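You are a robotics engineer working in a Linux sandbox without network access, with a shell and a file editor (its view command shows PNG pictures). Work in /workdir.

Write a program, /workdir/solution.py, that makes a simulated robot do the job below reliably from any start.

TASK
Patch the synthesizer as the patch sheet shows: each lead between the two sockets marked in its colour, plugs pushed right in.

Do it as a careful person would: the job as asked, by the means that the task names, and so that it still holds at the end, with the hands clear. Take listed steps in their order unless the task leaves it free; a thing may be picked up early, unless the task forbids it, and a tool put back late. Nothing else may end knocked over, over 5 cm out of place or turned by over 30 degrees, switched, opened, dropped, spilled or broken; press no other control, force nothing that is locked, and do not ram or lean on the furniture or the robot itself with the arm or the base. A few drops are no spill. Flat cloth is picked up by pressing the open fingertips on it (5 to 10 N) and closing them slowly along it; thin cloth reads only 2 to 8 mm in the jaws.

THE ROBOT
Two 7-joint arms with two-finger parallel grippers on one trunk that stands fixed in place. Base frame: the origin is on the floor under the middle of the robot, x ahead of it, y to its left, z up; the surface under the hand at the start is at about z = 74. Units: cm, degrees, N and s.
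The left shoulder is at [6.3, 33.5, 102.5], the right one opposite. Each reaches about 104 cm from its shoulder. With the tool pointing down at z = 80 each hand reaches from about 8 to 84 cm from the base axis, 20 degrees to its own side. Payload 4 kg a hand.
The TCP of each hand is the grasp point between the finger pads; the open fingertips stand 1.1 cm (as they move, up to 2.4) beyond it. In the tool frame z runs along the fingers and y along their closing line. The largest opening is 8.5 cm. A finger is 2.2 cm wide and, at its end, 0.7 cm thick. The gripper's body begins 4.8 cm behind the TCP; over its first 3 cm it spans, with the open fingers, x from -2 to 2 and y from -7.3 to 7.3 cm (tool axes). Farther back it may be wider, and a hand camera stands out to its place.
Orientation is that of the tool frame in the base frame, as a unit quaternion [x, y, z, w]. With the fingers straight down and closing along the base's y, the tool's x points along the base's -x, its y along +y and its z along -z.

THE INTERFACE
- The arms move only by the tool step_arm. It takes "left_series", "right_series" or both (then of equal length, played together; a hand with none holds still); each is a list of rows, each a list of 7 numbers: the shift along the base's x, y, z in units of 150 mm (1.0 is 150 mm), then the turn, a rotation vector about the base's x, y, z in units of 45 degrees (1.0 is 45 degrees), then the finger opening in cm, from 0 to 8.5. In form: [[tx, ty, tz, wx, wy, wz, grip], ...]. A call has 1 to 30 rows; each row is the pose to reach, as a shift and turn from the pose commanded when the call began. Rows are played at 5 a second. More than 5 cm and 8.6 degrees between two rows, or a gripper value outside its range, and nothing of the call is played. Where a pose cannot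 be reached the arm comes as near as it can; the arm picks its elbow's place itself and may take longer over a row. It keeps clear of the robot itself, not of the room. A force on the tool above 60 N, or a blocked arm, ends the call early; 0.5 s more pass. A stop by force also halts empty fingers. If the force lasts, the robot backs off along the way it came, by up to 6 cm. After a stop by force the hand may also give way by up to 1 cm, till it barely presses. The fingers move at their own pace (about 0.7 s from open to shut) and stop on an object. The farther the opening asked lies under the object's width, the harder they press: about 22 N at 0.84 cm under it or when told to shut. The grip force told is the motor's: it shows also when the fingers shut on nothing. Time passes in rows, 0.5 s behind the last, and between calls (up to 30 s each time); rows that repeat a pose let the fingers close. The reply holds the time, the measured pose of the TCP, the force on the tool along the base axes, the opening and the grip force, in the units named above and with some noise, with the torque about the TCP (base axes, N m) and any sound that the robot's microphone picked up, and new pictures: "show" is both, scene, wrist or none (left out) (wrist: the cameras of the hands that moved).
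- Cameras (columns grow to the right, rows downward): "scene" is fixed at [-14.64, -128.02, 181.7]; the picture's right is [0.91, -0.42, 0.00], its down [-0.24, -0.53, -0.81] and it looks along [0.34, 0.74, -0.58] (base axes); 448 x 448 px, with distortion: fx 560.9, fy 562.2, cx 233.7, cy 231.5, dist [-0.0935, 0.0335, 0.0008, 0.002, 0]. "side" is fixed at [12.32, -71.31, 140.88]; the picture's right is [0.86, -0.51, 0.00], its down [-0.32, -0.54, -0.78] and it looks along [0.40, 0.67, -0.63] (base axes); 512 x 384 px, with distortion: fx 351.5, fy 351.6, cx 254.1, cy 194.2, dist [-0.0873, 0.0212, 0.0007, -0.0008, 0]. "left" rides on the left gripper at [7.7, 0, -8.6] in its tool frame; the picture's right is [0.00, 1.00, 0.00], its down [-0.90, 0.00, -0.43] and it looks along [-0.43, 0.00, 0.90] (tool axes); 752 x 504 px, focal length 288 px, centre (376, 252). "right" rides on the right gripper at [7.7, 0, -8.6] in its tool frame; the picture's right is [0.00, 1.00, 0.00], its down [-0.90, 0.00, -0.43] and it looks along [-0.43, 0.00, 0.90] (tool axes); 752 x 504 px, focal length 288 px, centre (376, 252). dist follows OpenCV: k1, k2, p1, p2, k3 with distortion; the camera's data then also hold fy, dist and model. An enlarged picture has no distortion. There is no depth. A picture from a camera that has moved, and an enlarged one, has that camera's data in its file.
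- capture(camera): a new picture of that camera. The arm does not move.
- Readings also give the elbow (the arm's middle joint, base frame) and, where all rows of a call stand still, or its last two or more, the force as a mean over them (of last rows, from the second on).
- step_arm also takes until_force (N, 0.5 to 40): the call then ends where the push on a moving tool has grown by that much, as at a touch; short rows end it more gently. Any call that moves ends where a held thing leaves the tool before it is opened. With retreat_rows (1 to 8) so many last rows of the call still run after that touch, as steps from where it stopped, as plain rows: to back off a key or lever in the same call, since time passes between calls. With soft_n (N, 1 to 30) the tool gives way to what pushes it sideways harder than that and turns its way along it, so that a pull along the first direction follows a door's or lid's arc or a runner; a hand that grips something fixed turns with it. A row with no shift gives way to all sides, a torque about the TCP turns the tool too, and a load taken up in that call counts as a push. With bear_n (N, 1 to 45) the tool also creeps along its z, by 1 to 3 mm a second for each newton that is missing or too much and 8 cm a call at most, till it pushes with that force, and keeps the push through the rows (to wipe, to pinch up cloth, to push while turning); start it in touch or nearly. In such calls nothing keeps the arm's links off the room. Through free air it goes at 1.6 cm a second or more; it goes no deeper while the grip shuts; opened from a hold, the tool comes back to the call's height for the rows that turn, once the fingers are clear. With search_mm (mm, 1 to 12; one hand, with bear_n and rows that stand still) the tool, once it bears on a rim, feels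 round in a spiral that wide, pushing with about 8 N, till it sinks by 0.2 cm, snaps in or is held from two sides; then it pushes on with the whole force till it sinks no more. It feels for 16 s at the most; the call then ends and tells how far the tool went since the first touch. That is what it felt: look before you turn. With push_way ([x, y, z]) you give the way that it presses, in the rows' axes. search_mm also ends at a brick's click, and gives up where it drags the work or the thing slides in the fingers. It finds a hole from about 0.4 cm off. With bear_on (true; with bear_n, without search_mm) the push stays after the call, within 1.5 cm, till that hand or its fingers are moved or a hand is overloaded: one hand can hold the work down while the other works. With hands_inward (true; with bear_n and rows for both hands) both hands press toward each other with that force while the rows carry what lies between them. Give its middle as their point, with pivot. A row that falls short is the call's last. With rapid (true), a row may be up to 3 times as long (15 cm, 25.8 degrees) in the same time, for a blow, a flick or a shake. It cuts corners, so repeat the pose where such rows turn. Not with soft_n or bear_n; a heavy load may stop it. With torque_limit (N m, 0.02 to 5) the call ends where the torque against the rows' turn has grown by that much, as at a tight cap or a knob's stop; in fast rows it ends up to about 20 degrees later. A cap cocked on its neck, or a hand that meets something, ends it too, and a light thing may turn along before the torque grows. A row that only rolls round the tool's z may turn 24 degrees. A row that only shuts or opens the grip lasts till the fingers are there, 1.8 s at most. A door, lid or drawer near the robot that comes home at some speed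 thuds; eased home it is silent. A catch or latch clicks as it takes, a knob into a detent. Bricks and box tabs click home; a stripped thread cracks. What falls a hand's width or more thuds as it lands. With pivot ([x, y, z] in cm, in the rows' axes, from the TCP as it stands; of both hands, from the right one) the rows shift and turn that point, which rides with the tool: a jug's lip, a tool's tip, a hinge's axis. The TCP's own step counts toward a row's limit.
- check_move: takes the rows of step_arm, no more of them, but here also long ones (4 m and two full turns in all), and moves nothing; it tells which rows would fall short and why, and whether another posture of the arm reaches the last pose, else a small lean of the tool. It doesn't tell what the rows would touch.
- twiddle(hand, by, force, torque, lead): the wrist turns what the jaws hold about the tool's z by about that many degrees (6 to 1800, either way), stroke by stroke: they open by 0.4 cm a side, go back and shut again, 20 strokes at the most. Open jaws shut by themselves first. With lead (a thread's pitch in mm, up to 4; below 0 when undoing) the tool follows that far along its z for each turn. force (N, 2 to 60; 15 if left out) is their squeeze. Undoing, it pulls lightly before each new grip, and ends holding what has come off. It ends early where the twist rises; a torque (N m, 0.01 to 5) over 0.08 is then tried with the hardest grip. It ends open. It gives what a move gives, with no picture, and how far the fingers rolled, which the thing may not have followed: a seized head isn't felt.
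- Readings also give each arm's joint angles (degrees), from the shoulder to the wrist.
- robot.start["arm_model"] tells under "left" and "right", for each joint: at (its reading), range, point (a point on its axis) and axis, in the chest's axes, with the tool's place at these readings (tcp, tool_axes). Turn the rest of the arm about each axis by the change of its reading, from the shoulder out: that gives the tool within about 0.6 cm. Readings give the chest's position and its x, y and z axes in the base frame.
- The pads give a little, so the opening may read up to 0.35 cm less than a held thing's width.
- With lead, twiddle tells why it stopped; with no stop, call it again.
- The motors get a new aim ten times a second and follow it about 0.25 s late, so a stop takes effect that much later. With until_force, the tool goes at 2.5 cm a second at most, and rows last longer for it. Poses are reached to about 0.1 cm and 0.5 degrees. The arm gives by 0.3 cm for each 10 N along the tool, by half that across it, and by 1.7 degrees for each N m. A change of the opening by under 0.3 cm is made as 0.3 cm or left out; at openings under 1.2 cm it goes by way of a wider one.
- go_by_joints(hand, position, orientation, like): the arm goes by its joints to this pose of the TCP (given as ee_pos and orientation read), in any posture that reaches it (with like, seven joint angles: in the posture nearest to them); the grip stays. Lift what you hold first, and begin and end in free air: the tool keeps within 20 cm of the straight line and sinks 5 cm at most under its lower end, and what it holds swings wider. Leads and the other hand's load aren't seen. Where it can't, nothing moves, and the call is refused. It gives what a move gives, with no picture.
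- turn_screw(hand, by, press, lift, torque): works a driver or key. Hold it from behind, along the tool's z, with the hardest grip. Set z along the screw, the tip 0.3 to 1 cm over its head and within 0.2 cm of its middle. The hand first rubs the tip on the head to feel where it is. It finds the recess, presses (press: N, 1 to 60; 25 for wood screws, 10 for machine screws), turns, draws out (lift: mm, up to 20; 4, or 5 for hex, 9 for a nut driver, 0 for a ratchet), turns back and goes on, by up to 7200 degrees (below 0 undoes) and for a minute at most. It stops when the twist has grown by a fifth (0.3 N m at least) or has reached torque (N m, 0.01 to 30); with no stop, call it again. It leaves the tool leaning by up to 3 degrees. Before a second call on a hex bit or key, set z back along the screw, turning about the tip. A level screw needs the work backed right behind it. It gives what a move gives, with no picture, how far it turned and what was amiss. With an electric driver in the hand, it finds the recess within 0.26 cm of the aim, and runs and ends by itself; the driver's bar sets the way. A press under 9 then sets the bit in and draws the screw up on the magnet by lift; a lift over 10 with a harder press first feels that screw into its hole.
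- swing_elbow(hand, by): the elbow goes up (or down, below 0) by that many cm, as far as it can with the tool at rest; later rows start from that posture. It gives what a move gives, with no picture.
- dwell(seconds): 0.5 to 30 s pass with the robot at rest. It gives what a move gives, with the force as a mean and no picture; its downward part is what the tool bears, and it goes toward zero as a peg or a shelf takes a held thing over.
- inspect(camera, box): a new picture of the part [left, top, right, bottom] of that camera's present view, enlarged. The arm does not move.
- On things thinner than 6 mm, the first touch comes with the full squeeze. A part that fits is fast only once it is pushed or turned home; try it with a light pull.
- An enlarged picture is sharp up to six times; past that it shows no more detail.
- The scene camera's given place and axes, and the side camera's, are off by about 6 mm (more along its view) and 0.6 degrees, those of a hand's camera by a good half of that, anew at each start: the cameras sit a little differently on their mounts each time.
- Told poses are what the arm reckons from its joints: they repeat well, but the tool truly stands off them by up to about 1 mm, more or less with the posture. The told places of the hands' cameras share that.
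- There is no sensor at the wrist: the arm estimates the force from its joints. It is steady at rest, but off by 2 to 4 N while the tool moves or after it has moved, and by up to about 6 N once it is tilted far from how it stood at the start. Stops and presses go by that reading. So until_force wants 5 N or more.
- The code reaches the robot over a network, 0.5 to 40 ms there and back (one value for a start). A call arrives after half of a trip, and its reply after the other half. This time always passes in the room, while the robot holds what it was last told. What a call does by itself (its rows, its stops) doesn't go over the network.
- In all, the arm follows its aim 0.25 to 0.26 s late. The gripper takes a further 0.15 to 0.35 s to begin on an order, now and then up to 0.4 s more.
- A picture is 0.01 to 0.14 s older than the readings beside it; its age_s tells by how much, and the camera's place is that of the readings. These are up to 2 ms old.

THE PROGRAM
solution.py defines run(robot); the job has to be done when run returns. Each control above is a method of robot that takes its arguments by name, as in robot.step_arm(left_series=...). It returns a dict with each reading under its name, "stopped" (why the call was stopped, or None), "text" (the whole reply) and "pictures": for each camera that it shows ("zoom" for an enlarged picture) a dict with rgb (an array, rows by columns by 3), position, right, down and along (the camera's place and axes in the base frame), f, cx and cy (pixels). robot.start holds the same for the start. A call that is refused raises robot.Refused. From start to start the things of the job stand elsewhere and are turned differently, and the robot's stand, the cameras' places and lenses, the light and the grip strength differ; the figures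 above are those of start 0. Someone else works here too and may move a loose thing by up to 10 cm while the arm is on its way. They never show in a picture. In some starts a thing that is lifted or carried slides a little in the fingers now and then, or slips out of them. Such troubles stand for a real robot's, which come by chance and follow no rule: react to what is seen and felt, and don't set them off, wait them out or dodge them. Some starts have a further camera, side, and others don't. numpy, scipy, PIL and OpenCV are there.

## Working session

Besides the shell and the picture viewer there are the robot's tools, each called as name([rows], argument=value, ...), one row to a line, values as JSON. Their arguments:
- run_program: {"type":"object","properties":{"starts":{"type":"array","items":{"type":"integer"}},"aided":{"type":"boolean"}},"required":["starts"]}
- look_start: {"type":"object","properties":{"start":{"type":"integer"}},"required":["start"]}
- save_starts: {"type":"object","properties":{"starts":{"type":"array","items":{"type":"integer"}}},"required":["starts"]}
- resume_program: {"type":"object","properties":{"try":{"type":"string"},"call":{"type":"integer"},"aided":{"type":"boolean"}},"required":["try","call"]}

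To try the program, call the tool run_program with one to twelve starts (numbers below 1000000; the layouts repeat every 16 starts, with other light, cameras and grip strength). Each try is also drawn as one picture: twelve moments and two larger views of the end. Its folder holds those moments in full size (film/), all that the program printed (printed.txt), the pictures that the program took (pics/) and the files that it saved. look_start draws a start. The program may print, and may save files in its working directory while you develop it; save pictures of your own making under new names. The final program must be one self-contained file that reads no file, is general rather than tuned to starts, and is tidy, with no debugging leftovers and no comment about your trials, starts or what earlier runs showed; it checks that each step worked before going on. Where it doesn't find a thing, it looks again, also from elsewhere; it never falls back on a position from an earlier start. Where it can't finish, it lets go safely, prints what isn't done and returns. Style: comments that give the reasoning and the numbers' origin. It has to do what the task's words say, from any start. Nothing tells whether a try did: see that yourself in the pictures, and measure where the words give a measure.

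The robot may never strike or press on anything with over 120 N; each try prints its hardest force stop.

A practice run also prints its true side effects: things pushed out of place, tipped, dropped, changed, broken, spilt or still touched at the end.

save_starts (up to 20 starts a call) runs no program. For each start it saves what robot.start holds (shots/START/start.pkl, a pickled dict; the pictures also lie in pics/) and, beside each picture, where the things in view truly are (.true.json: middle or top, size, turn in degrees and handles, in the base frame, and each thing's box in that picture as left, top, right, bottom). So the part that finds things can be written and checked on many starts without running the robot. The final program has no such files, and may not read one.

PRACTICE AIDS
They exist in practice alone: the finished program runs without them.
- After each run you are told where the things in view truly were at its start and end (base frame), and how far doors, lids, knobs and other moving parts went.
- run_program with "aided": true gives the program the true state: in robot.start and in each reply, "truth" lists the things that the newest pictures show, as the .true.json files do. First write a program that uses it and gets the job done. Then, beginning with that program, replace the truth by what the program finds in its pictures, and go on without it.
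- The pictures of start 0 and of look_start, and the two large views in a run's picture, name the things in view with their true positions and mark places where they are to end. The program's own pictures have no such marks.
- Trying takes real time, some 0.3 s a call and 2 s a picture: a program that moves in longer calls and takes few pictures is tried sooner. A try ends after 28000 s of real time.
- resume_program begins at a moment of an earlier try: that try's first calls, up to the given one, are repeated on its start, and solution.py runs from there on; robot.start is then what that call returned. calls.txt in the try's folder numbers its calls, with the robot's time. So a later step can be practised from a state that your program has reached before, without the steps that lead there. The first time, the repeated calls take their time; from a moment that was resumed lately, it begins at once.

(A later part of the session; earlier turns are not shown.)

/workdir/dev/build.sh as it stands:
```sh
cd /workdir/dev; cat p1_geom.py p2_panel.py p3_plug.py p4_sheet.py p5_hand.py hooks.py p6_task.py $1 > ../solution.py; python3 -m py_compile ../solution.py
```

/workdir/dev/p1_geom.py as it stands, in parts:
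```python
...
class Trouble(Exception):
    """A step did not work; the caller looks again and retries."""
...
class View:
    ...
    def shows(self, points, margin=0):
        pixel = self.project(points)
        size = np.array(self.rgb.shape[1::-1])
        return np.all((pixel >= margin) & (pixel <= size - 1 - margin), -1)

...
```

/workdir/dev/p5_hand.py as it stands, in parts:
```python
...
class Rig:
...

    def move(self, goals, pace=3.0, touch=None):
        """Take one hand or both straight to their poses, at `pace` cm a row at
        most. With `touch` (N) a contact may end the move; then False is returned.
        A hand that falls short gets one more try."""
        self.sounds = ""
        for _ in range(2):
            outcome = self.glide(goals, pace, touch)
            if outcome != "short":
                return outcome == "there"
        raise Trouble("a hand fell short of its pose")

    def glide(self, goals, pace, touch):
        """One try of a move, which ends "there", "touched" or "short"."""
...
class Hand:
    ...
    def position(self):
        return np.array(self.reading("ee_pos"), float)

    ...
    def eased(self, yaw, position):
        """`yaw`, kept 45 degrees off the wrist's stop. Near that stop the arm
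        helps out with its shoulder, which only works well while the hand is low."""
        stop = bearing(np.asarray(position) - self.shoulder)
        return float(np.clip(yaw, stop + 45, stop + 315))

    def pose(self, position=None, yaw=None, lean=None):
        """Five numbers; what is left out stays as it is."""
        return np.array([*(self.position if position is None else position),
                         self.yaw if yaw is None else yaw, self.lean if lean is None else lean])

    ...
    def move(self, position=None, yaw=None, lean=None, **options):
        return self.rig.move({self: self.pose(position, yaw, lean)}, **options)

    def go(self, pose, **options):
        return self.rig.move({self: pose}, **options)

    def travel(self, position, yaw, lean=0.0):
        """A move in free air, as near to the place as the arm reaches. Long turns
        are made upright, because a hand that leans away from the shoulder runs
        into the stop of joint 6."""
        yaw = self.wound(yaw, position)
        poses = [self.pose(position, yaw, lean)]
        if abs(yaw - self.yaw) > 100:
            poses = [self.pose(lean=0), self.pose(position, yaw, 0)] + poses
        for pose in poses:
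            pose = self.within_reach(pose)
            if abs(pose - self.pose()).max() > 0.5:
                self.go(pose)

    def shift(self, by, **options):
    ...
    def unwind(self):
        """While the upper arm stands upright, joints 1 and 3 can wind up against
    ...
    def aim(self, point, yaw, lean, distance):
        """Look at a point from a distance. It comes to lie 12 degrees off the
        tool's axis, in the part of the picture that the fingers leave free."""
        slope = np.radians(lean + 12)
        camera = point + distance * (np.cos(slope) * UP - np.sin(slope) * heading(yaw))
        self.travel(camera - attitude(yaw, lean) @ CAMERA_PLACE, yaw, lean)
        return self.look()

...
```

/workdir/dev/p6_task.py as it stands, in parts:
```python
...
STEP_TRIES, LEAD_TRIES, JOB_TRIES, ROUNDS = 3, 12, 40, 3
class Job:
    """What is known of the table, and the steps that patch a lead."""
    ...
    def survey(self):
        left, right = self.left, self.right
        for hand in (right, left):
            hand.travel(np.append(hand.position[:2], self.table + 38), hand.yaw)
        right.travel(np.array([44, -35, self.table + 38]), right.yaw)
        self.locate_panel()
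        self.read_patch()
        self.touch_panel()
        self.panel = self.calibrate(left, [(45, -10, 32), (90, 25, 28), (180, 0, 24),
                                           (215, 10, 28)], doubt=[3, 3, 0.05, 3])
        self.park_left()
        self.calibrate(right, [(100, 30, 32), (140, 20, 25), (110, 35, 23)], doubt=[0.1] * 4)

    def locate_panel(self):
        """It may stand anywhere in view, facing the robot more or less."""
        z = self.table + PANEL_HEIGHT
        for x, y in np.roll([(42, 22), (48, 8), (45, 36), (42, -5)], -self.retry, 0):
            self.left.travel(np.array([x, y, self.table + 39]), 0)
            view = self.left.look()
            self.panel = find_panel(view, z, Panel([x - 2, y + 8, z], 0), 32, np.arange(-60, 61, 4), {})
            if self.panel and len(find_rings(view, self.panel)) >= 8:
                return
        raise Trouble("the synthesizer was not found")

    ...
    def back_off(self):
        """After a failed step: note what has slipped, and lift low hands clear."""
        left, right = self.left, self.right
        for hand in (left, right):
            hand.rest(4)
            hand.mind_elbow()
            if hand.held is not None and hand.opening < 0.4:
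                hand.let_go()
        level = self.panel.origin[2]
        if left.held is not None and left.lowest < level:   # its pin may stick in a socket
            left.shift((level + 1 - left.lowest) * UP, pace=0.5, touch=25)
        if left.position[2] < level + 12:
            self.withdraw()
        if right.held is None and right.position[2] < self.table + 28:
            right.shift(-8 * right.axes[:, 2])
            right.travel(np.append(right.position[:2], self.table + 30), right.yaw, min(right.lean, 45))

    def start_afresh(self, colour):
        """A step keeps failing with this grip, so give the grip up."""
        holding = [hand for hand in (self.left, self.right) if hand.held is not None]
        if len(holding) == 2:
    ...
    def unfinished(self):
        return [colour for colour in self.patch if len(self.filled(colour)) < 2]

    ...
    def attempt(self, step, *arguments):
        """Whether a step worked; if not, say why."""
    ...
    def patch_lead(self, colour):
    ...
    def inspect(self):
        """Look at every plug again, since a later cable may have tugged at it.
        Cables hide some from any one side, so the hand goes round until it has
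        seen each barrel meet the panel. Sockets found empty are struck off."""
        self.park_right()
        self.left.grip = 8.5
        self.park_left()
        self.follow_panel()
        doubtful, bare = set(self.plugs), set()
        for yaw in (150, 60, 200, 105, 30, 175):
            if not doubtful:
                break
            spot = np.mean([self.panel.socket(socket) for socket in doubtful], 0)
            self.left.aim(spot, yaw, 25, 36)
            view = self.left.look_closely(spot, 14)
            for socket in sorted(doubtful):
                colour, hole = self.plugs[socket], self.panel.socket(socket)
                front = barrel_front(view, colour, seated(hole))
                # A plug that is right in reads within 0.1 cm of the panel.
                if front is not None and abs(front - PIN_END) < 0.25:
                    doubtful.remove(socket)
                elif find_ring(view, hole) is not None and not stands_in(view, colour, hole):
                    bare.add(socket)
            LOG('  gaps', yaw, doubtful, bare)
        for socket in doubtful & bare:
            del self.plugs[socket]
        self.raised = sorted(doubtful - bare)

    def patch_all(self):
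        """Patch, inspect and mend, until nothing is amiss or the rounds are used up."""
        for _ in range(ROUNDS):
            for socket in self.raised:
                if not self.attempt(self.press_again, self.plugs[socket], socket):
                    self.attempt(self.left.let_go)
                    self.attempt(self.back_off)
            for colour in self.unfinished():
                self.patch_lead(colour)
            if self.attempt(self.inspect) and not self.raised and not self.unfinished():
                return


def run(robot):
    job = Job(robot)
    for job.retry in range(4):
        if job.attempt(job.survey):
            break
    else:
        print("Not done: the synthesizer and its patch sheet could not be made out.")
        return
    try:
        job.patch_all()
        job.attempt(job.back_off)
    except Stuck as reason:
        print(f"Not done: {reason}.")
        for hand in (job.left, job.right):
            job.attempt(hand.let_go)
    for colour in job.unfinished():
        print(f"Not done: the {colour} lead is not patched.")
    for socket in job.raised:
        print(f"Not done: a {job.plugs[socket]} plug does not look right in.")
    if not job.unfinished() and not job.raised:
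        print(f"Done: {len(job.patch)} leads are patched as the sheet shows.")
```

```bash
cd /workdir/dev; for s in 54 56 61; do echo == $s; grep -E "^#(3[0-9]|4[0-2]) |  short" ../runs/045_start$s/log.txt | grep -v PIC | head -14 | sed 's/out of reach, approached as far as the arm can//; s/attempt>//' | cut -c1-260; done; echo == 63; grep -E "^#(44[2-9]|45[0-1]) |  short" ../runs/045_start63/log.txt | grep -v PIC | sed 's/out of reach, approached as far as the arm can//'| cut -c1-260
```

```text
== 54
#31 t=71 step_ l travel>glide p=[41.36 20.2  98.04] y=-145 l=0 F=[-0.7, 0.3, 1.9] w=8.51 g=0.1 q=32 13 16 104 -4 63 -50 
#32 t=76 step_ l travel>glide p=[ 41.77  32.58 115.21] y=110 l=-0 F=[-0.1, 2.1, -1.7] w=8.51 g=0.1 q=11 6 12 81 -1 93 71 
#33 t=80 step_ r travel>glide p=[ 42.95 -12.89 105.75] y=50 l=15 F=[-1.5, 0.2, -0.8] w=8.51 g=0.2 q=156 -8 130 101 -0 60 -155 
#34 t=82 step_ r travel>glide p=[41.82  9.27 99.28] y=100 l=30 F=[-0.3, 0.7, -0.8] w=8.51 g=0.0 q=176 -40 116 92 16 49 -135 
#35 t=83 swing r travel>glide>mind_elbow p=[41.82  9.25 99.28] y=100 l=30 F=[-0.4, 0.7, -0.9] w=8.51 g=0.0 q=176 -40 116 92 16 49 -135 right hand : row 1
#37 t=85 step_ r travel>glide p=[41.95 10.64 98.64] y=106 l=29 F=[-0.5, 0.1, -0.9] w=8.51 g=0.0 q=175 -57 94 86 43 64 -150 right hand : row 3 (row 3: joint 1 at its end (1 is at the shoulder); short by 1.0 cm and 4.0 degrees)
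#38 t=86 swing r travel>glide>mind_elbow p=[41.94 10.63 98.65] y=106 l=29 F=[-0.4, 0.1, -0.9] w=8.51 g=0.0 q=175 -57 94 86 43 64 -150 right hand : row 1
  short right [ 42.4  17.6  94.9 140.   20. ] [ -0.4  -7.    3.7 -33.8   8.6]
#39 t=86 step_ r travel>glide p=[42.08 10.63 98.65] y=106 l=29 F=[-0.3, 0.4, -1.3] w=8.51 g=0.1 q=175 -57 94 86 43 64 -150 right hand : row 1 (row 1: joint 1 at its end (1 is at the shoulder); short by 0.4 cm and 2.0 degrees)
#40 t=87 swing r travel>glide>mind_elbow p=[42.08 10.63 98.65] y=106 l=29 F=[-0.3, 0.3, -1.3] w=8.51 g=0.1 q=175 -57 94 86 43 64 -150 right hand : row 1
  short right [ 42.4  17.6  94.9 140.   20. ] [ -0.3  -7.    3.7 -33.8   8.6]
#41 t=89 step_ r travel>glide p=[42.07 10.65 98.78] y=106 l=29 F=[-0.3, 0.3, -0.9] w=8.51 g=0.1 q=175 -58 92 86 45 65 -152 right hand : row 1 (row 1: joint 1 at its end (1 is at the shoulder); short by 0.6 cm and 1.0 degrees)
#42 t=90 swing r travel>glide>mind_elbow p=[42.07 10.66 98.79] y=106 l=29 F=[-0.4, 0.3, -0.8] w=8.51 g=0.1 q=175 -58 92 86 45 65 -152 right hand : row 1
  short right [ 42.1  10.6 112.  106.2   0. ] [ -0.    0.  -13.2  -0.2  28.6]
== 56
#30 t=71 step_ l travel>glide p=[ 34.43  34.39 115.17] y=110 l=-0 F=[0.0, -0.9, 0.0] w=8.53 g=0.0 q=31 -6 30 92 3 93 69 
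#31 t=74 step_ r travel>glide p=[ 41.5  -10.36 105.3 ] y=53 l=16 F=[1.1, -1.3, 0.1] w=8.53 g=0.0 q=158 -7 128 103 -0 58 -156 
#32 t=77 step_ r travel>glide p=[39.37 11.42 99.38] y=100 l=30 F=[0.1, 0.4, -0.3] w=8.53 g=0.1 q=176 -46 104 92 32 51 -152 
#33 t=78 swing r travel>glide>mind_elbow p=[39.36 11.4  99.39] y=100 l=30 F=[0.1, 0.2, -0.4] w=8.53 g=0.1 q=175 -46 104 93 32 51 -152 right hand : row 1
#35 t=79 step_ r travel>glide p=[39.54 11.71 99.27] y=102 l=30 F=[-0.6, -0.3, 0.8] w=8.53 g=0.1 q=175 -57 91 91 47 61 -162 right hand : row 2 (row 2: joint 1 at its end (1 is at the shoulder); short by 0.8 cm and 4.0 degrees)
#36 t=80 swing r travel>glide>mind_elbow p=[39.47 11.7  99.27] y=102 l=30 F=[0.7, 0.5, -0.9] w=8.53 g=0.0 q=175 -54 94 91 44 58 -159 right hand : row 1
  short right [ 39.9  19.7  95.  140.   20. ] [ -0.4  -8.    4.3 -38.5   9.8]
#37 t=81 step_ r travel>glide p=[39.54 11.74 99.27] y=101 l=30 F=[0.3, -0.3, 0.6] w=8.53 g=0.1 q=175 -55 93 91 45 58 -160 right hand : row 1 (row 1: joint 1 at its end (1 is at the shoulder); short by 0.4 cm and 2.0 degrees)
#38 t=82 swing r travel>glide>mind_elbow p=[39.54 11.75 99.27] y=101 l=30 F=[0.3, 1.3, -0.5] w=8.53 g=0.0 q=175 -54 94 91 43 58 -159 right hand : row 1
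  short right [ 39.9  19.7  95.  140.   20. ] [ -0.3  -8.    4.3 -38.6   9.8]
#39 t=82 step_ r travel>glide p=[39.6  11.66 99.37] y=101 l=30 F=[0.7, -0.1, -0.7] w=8.53 g=0.0 q=175 -54 94 91 43 58 -159 right hand : row 1 (row 1: joint 1 at its end (1 is at the shoulder); short by 0.6 cm and 2.0 degrees)
#40 t=83 swing r travel>glide>mind_elbow p=[39.6  11.67 99.37] y=101 l=30 F=[0.7, 0.0, -0.7] w=8.53 g=0.0 q=175 -54 94 91 43 58 -159 right hand : row 1
  short right [ 39.5  11.8 112.  101.4   0. ] [  0.1  -0.1 -12.7   0.   29.7]
#41 t=84 step_ r travel>glide p=[39.76 11.71 99.46] y=101 l=29 F=[-0.4, 0.3, -0.2] w=8.53 g=0.0 q=175 -54 94 91 43 58 -159 right hand : row 1 (row 1: joint 1 at its end (1 is at the shoulder); short by 0.6 cm and 2.0 degrees)
== 61
#30 t=71 step_ l travel>glide p=[ 39.16  34.54 115.13] y=110 l=-0 F=[0.1, 0.8, 1.6] w=8.52 g=0.1 q=23 2 28 86 -1 92 74 
#31 t=75 step_ r travel>glide p=[ 42.29 -10.5  105.26] y=53 l=-0 F=[-1.1, 0.9, 0.6] w=8.52 g=0.1 q=175 -21 132 87 16 79 -171 
#32 t=75 swing r travel>glide>mind_elbow p=[ 42.27 -10.53 105.29] y=53 l=0 F=[-1.1, 0.4, -0.1] w=8.52 g=0.1 q=175 -21 132 87 16 79 -171 right hand : row 1
#33 t=76 step_ r travel>glide p=[ 41.94  -6.16 104.08] y=63 l=-0 F=[0.4, -0.4, 0.2] w=8.52 g=0.1 q=176 -29 118 85 26 81 -176 right hand : row 2 (row 2: joint 1, 7 at its end (1 is at the shoulder); short by 1.1 cm and 2.0 degrees)
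#34 t=77 swing r travel>glide>mind_elbow p=[ 41.93  -6.19 104.09] y=63 l=0 F=[0.4, -0.5, 0.3] w=8.52 g=0.1 q=176 -29 118 85 26 81 -176 right hand : row 1
  short right [ 40.8  11.2  99.4 100.    0. ] [  1.2 -17.4   4.7 -37.3   0.1]
#35 t=78 step_ r travel>glide p=[ 41.89  -5.73 103.94] y=64 l=1 F=[-0.3, 0.6, -0.4] w=8.52 g=0.1 q=175 -30 116 85 27 81 -175 right hand : row 2 (row 2: joint 1, 7 at its end (1 is at the shoulder); short by 1.3 cm and 2.0 degrees)
#36 t=79 swing r travel>glide>mind_elbow p=[ 41.9   -5.74 103.93] y=64 l=1 F=[-0.3, 0.6, -0.4] w=8.52 g=0.0 q=175 -30 116 85 27 81 -175 right hand : row 1
  short right [ 40.8  11.2  99.4 100.    0. ] [  1.1 -16.9   4.5 -35.6   0.6]
#37 t=81 step_ r travel>glide p=[ 41.84  -5.9  112.  ] y=65 l=0 F=[-0.6, 0.3, -1.2] w=8.52 g=0.1 q=175 -30 110 72 28 96 -175 
#38 t=82 swing r travel>glide>mind_elbow p=[ 41.84  -5.9  111.98] y=65 l=0 F=[-0.7, 0.5, -1.1] w=8.52 g=0.0 q=176 -30 110 72 28 96 -175 right hand : row 1
#39 t=82 step_ l travel>glide p=[ 39.16  34.54 112.  ] y=110 l=0 F=[-1.2, 1.8, 3.0] w=8.52 g=0.1 q=23 2 27 91 -1 87 74 
#40 t=86 step_ r travel>glide p=[ 44.07 -34.83 112.01] y=65 l=-0 F=[-0.2, 0.9, -0.2] w=8.52 g=0.0 q=119 -26 92 84 27 94 -140 
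#41 t=88 swing r travel>glide>mind_elbow p=[ 44.07 -34.79 112.02] y=65 l=-0 F=[0.8, -0.4, -0.4] w=8.52 g=0.0 q=140 -11 138 84 7 88 -117 right hand : row 1
== 63
#442 t=1027 step_ l shift>glide p=[42.16  5.24 86.66] y=55 l=20 F=[2.1, 0.5, -1.7] w=2.45 g=0.0 q=52 35 3 97 21 55 62 
#443 t=1034 step_ l withdraw>glide p=[ 42.13   5.22 103.07] y=55 l=20 F=[2.4, 0.5, -2.3] w=2.45 g=0.0 q=51 24 1 82 19 80 70 
#444 t=1038 step_ l travel>glide p=[ 44.19  31.63 115.2 ] y=110 l=0 F=[2.3, 0.0, -0.7] w=8.52 g=0.0 q=18 9 20 77 -3 94 72 
#446 t=1042 step_ l travel>glide p=[ 53.26  13.7  103.9 ] y=148 l=23 F=[1.8, 1.3, -0.3] w=8.52 g=0.1 q=26 49 7 36 -1 118 11 left hand : row 12 (row 12: joint 6 at its end (1 is at the shoulder); short by 0.9 cm and 2.0 degrees)
  short left [ 53.8  12.7 103.3 150.   25. ] [-0.5  1.   0.6 -2.  -1.5]
#447 t=1043 step_ l travel>glide p=[ 53.4   13.53 103.82] y=148 l=23 F=[1.7, 0.9, -0.3] w=8.52 g=0.0 q=26 50 7 36 -1 118 11 left hand : row 1 (row 1: joint 6 at its end (1 is at the shoulder); short by 1.1 cm and 2.0 degrees)
  short left [ 53.8  12.7 103.3 150.   25. ] [-0.4  0.8  0.5 -1.9 -1.6]
#448 t=1046 step_ l travel>glide p=[ 44.15  31.57 115.13] y=110 l=-0 F=[2.3, -0.8, -1.3] w=8.52 g=0.1 q=4 9 3 77 -1 94 68 
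#450 t=1050 step_ l travel>glide p=[ 53.26  13.68 103.88] y=148 l=24 F=[1.7, 1.1, -0.7] w=8.52 g=0.1 q=26 49 8 37 -1 118 12 left hand : row 12 (row 12: joint 6 at its end (1 is at the shoulder); short by 0.9 cm and 2.0 degrees)
  short left [ 53.8  12.7 103.3 150.   25. ] [-0.5  0.9  0.6 -2.1 -1.5]
#451 t=1050 step_ l travel>glide p=[ 53.23  13.57 103.72] y=148 l=24 F=[1.6, 1.2, -0.4] w=8.52 g=0.1 q=26 49 8 37 -1 117 12 left hand : row 1 (row 1: joint 6 at its end (1 is at the shoulder); short by 1.1 cm and 2.0 degrees)
  short left [ 53.8  12.7 103.3 150.   25. ] [-0.6  0.8  0.4 -2.1 -1.5]
  short left [ 53.8  12.7 103.3 150.   25. ] [-0.4  0.9  0.4 -1.7 -1.5]
  short left [ 53.8  12.7 103.3 150.   25. ] [-0.5  0.8  0.4 -1.8 -1.6]
```

```bash
cd /workdir/dev; python3 - <<'EOF'
s=open('p5_hand.py').read()
s=s.replace('''    def move(self, goals, pace=3.0, touch=None):
        """Take one hand or both straight to their poses, at `pace` cm a row at
        most. With `touch` (N) a contact may end the move; then False is returned.
        A hand that falls short gets one more try."""
        self.sounds = ""
        for _ in range(2):
            outcome = self.glide(goals, pace, touch)
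            if outcome != "short":
                return outcome == "there"
        raise Trouble("a hand fell short of its pose")
''','''    def move(self, goals, pace=3.0, touch=None, spare=0.0):
        """Take one hand or both straight to their poses, at `pace` cm a row at
        most. With `touch` (N) a contact may end the move; then False is returned.
        A hand that falls short gets one more try, and must then be within
        `spare` cm and three times as many degrees."""
        self.sounds = ""
        for _ in range(2):
            outcome = self.glide(goals, pace, touch)
            if outcome != "short":
                return outcome == "there"
        for hand, goal in goals.items():
            if (abs(hand.pose() - goal) > spare * np.array([1, 1, 1, 3, 3])).any():
                raise Trouble("a hand fell short of its pose")
        return True
''')
s=s.replace('''            if abs(pose - self.pose()).max() > 0.5:
                self.go(pose)
''','''            if abs(pose - self.pose()).max() > 0.5:
                self.go(pose, spare=4)
''')
open('p5_hand.py','w').write(s)
s=open('p6_task.py').read()
s=s.replace('''        for hand in (right, left):
            hand.travel(np.append(hand.position[:2], self.table + 38), hand.yaw)
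        right.travel(np.array([44, -35, self.table + 38]), right.yaw)
''','''        for hand in (right, left):
            hand.travel(hand.position, hand.eased(hand.yaw, hand.position), hand.lean)
            hand.unwind()
            hand.travel(np.append(hand.position[:2], self.table + 38), hand.yaw)
        right.travel(np.array([46, -35, self.table + 38]), 100)
''')
s=s.replace('''            self.left.travel(np.array([x, y, self.table + 39]), 0)
''','''            place = np.array([x, y, self.table + 39])
            self.left.travel(place, self.left.eased(0, place))
''')
s=s.replace('''            right.travel(np.append(right.position[:2], self.table + 30), right.yaw, min(right.lean, 45))
''','''            right.travel(np.append(right.position[:2], self.table + 30), right.yaw, min(right.lean, 45))
        for hand in (left, right):
            if hand.held is None:
                hand.unwind()
''')
s=s.replace('''        for yaw in (150, 60, 200, 105, 30, 175):
            if not doubtful:''','''        for yaw in np.roll([150, 60, 200, 105, 30, 175], -self.retry):
            if not doubtful:''')
s=s.replace("self.left.aim(spot, yaw, 25, 36)","self.left.aim(spot, yaw, 22, 36)")
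a=s.index("    def patch_all(self):"); b=s.index("def run(robot):")
s=s[:a]+'''    def patch_all(self):
        """Patch, inspect and mend, until nothing is amiss or the rounds are used up.
        Returns whether the last inspection could be made."""
        for rounds in range(ROUNDS):
            for socket in self.raised:
                if not self.attempt(self.press_again, self.plugs[socket], socket):
                    self.attempt(self.left.let_go)
                    self.attempt(self.back_off)
            for colour in self.unfinished():
                self.patch_lead(colour)
            self.retry = rounds
            inspected = self.attempt(self.inspect)
            if inspected and not self.raised and not self.unfinished():
                break
            self.attempt(self.back_off)
        return inspected


'''+'''def run(robot):
    job = Job(robot)
    for job.retry in range(4):
        if job.attempt(job.survey):
            break
    else:
        print("Not done: the synthesizer and its patch sheet could not be made out.")
        return
    amiss = []
    try:
        if not job.patch_all():
            amiss.append("the plugs could not be checked at the end")
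    except Stuck as reason:
        amiss.append(reason)
        for hand in (job.left, job.right):
            job.attempt(hand.let_go)
    amiss += [f"the {colour} lead is not patched" for colour in job.unfinished()]
    amiss += [f"a {job.plugs[socket]} plug does not look right in" for socket in job.raised]
    for what in amiss:
        print(f"Not done: {what}.")
    if not amiss:
        print(f"Done: {len(job.patch)} leads are patched as the sheet shows.")
'''
open('p6_task.py','w').write(s)
EOF
python3 - <<'EOF'
import re,glob
import numpy as np
for f in sorted(glob.glob('/workdir/runs/045_start*/log.txt')):
    out={'l':[], 'r':[]}; first={}; n=0
    for l in open(f):
        m=re.match(r'#(\d+) t=\d+ \S+ ([lr]) (\S*) .* q=([-\d ]+)',l)
        if m:
            q=[int(a) for a in m.group(4).split()[:7]]
            out[m.group(2)].append(q)
            if abs(q[2])>70 and m.group(2) not in first: first[m.group(2)]=m.group(1)+m.group(3)
            n+='unwind' in l
    r=np.array(out['r']); L=np.array(out['l'])
    print(f.split('/')[3],'R j3',r[:,2].min(),r[:,2].max(),'j6',r[:,5].min(),r[:,5].max(),' L j3',L[:,2].min(),L[:,2].max(),'j6',L[:,5].min(),L[:,5].max(),first,n)
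EOF
grep -h "sheet \[" ../runs/045_start5[579]/log.txt
```

```text
045_start49 R j3 -93 46 j6 12 99  L j3 -23 44 j6 30 108 {'r': '1travel>glide'} 0
045_start51 R j3 -40 55 j6 8 100  L j3 -36 45 j6 32 109 {} 0
045_start52 R j3 -52 64 j6 16 100  L j3 -38 40 j6 27 109 {} 0
045_start54 R j3 81 166 j6 49 98  L j3 -37 36 j6 33 100 {'r': '1travel>glide'} 0
045_start55 R j3 -75 36 j6 16 99  L j3 -34 47 j6 19 104 {'r': '1travel>glide'} 0
045_start56 R j3 90 168 j6 51 88  L j3 -25 30 j6 30 93 {'r': '1travel>glide'} 0
045_start57 R j3 -46 71 j6 16 100  L j3 -24 42 j6 36 116 {'r': '1travel>glide'} 0
045_start59 R j3 -52 49 j6 30 104  L j3 -24 33 j6 42 117 {} 0
045_start60 R j3 -27 64 j6 8 100  L j3 -28 45 j6 34 114 {} 0
045_start61 R j3 76 167 j6 52 101  L j3 -25 49 j6 31 96 {'r': '1travel>glide'} 0
045_start62 R j3 -95 41 j6 13 100  L j3 -40 39 j6 30 110 {'r': '1travel>glide'} 0
045_start63 R j3 -25 66 j6 19 100  L j3 -6 40 j6 38 118 {} 0
  sheet [57.13  2.82 74.  ] -10.3442756647613 {'green'}
  sheet [57.46  2.78 73.99] -10.313828052022473 {'green'}
  sheet [57.1   2.03 73.99] 3.7623181516914457 set()
  sheet [61.25 -1.09 74.  ] -1.7801207939813395 set()
  sheet [61.24 -1.02 74.01] -1.8682608319256246 {'green'}
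  sheet [61.24 -1.04 74.01] -1.8747280678839504 set()
  sheet [ 69.19 -10.99  74.  ] -5.579658216071479 {'green'}
  sheet [ 69.47 -10.84  74.01] -5.649255952422479 {'green'}
  sheet [ 69.65 -10.78  74.01] 1.6362201300032808 set()
```

View /workdir/runs/045_start59/film.png

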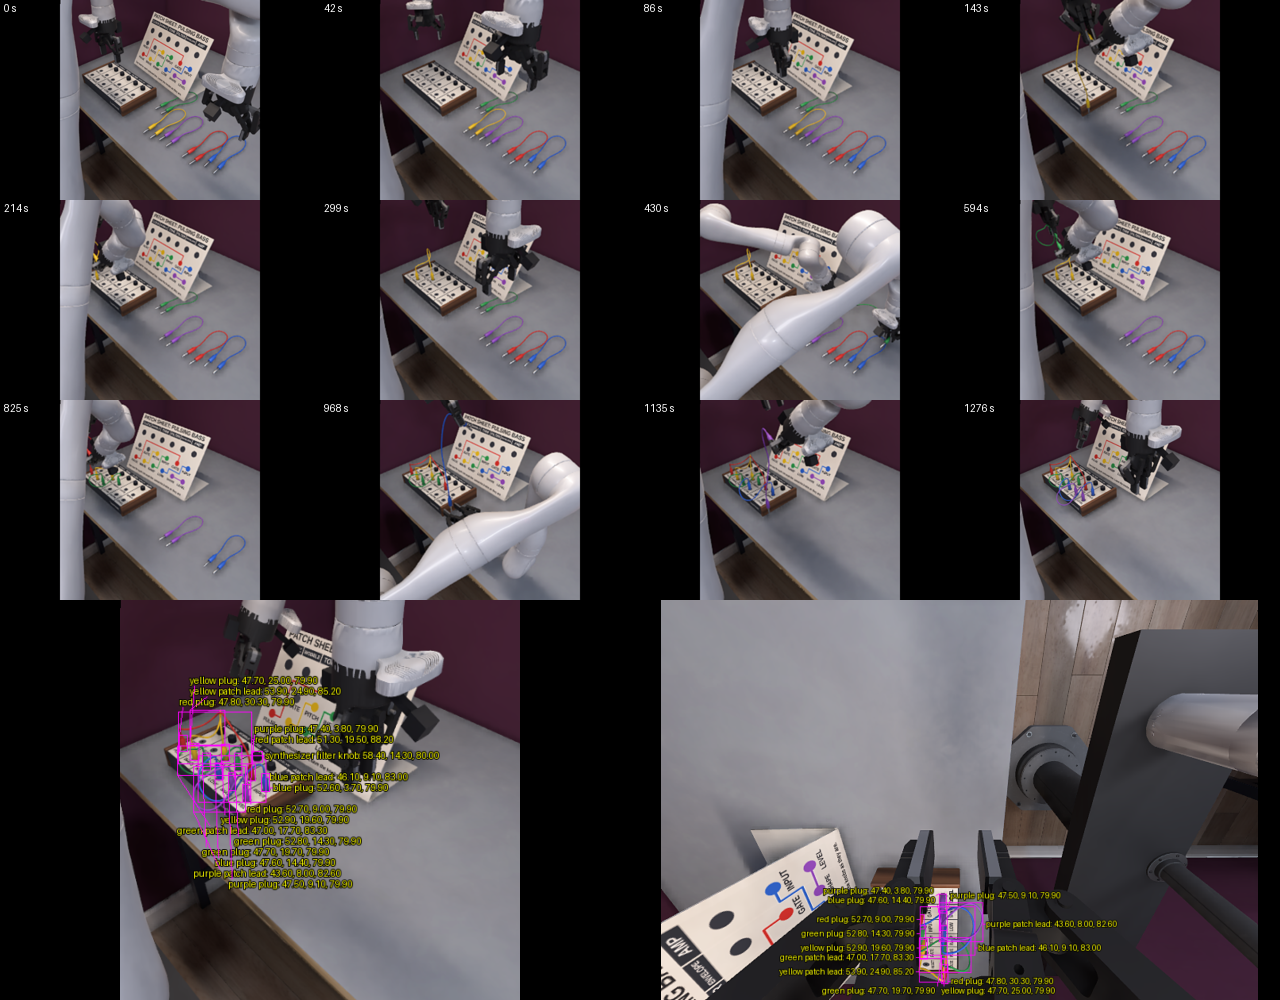

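```bash
cd /workdir/dev; cat build.sh; sh build.sh; wc -l p*.py hooks.py ../solution.py; cat hooks.py
```

```text
cd /workdir/dev; cat p1_geom.py p2_panel.py p3_plug.py p4_sheet.py p5_hand.py hooks.py p6_task.py $1 > ../solution.py; python3 -m py_compile ../solution.py
   139 p1_geom.py
   166 p2_panel.py
   244 p3_plug.py
   112 p4_sheet.py
   253 p5_hand.py
   832 p6_task.py
    42 hooks.py
  1788 ../solution.py
  3576 total

# ======== development hooks (not part of the final program) ========
import time as _time, pickle as _pickle, inspect as _inspect
np.set_printoptions(precision=2, suppress=True, linewidth=200)
_log=open('log.txt','w'); _n=[0]; _truth={}; _rig=[None]
def LOG(*a):
    print(*a,file=_log,flush=True)
_call=Rig.call
def _where():
    return '>'.join(f.function for f in _inspect.stack()[2:7][::-1] if f.function not in('call','play','_logged','<module>','<listcomp>','_run_code','run','move','_run_module_as_main','_run_module_code','run_path','patch_lead','go'))
def _logged(self,control,**kw):
    _rig[0]=self
    if self.readings['time_s']>2400 and not _truth.get('cap'):
        _truth['cap']=1; raise Stuck('dev cap')
    r=_call(self,control,**kw); _n[0]+=1
    for t in r.get('truth') or []:
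        pass
    if 'truth' in r and r.get('pictures'): _truth['now']=r['truth']
    if control in('capture','inspect'):
        LOG(f'#{_n[0]} PIC {kw.get("camera")} {_where()}')
    elif 'left_ee_pos' in r:
        h=kw.get('hand') or ('left' if 'left_series' in kw else 'right')
        extra=r['text'].split('\n'); extra=[l for l in extra if not l.startswith(('left_','right_','chest','time_s')) and 'joints allow' not in l and not l.startswith('stops so far')]
        R=Rotation.from_quat(r[h+'_orientation']).as_matrix(); yw=bearing(R[:,1])-90
        LOG(f'#{_n[0]} t={r["time_s"]:.0f} {control[:5]} {h[0]} {_where()} p={np.array(r[h+"_ee_pos"])} y={wrap(yw):.0f} l={np.degrees(np.arctan2(R[:,2]@heading(yw),-R[2,2])):.0f} F={r[h+"_ft_force"]} w={r[h+"_gripper_width"]} g={r[h+"_grip_force"]} q={" ".join("%.0f"%a for a in r[h+"_joint angles"])}',' | '.join(extra).replace('the force on the tool changed by as much as was asked; the commanded pose now lies on the row\'s line, as far along as the tool got','force').replace('; the commanded pose is now the measured one',''))
    return r
Rig.call=_logged
def TRUTH(colour,plug=None):
    for t in _truth.get('now',[]):
        if t['name'].endswith((colour or '')+' plug'):
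            if plug is None: LOG('   true',t['centre'],t.get('yaw'),t.get('tilt'))
            elif np.linalg.norm(plug.at(3.7)-t['centre'])<2: LOG('   true',t['centre'],t.get('yaw'),t.get('tilt'),'err',plug.at(3.7)-t['centre'],'est tilt %.1f bearing %.0f'%(angle_between(plug.axis,-UP),bearing(plug.axis)))
def SNAP(P,half=70,cam='side'):
    rb=_rig[0].robot
    if cam not in rb.start['pictures']: cam='scene'
    pic=rb.start['pictures'][cam]; v=View(pic); u=v.project(P); H,W=pic['rgb'].shape[:2]
    u=np.clip(u,[half*1.3,half],[W-half*1.3,H-half])
    _rig[0].call('inspect',camera=cam,box=[int(u[0]-half*1.3),int(u[1]-half),int(u[0]+half*1.3),int(u[1]+half)])
def RECORD(kind,views,colour,plug):
    ts=[t for t in _truth.get('now',[]) if t['name']==colour+' plug' and np.linalg.norm(plug.at(3.7)-t['centre'])<2]
    hand=_rig[0].readings
    _pickle.dump(dict(kind=kind,views=[dict(v.picture,position=v.position,right=v.axes[:,0],down=v.axes[:,1],along=v.axes[:,2]) for v in views],colour=colour,tip=plug.tip,axis=plug.axis,truth=ts[0] if ts else None),open('rec_%03d_%s.pkl'%(_n[0],kind),'wb'))
```

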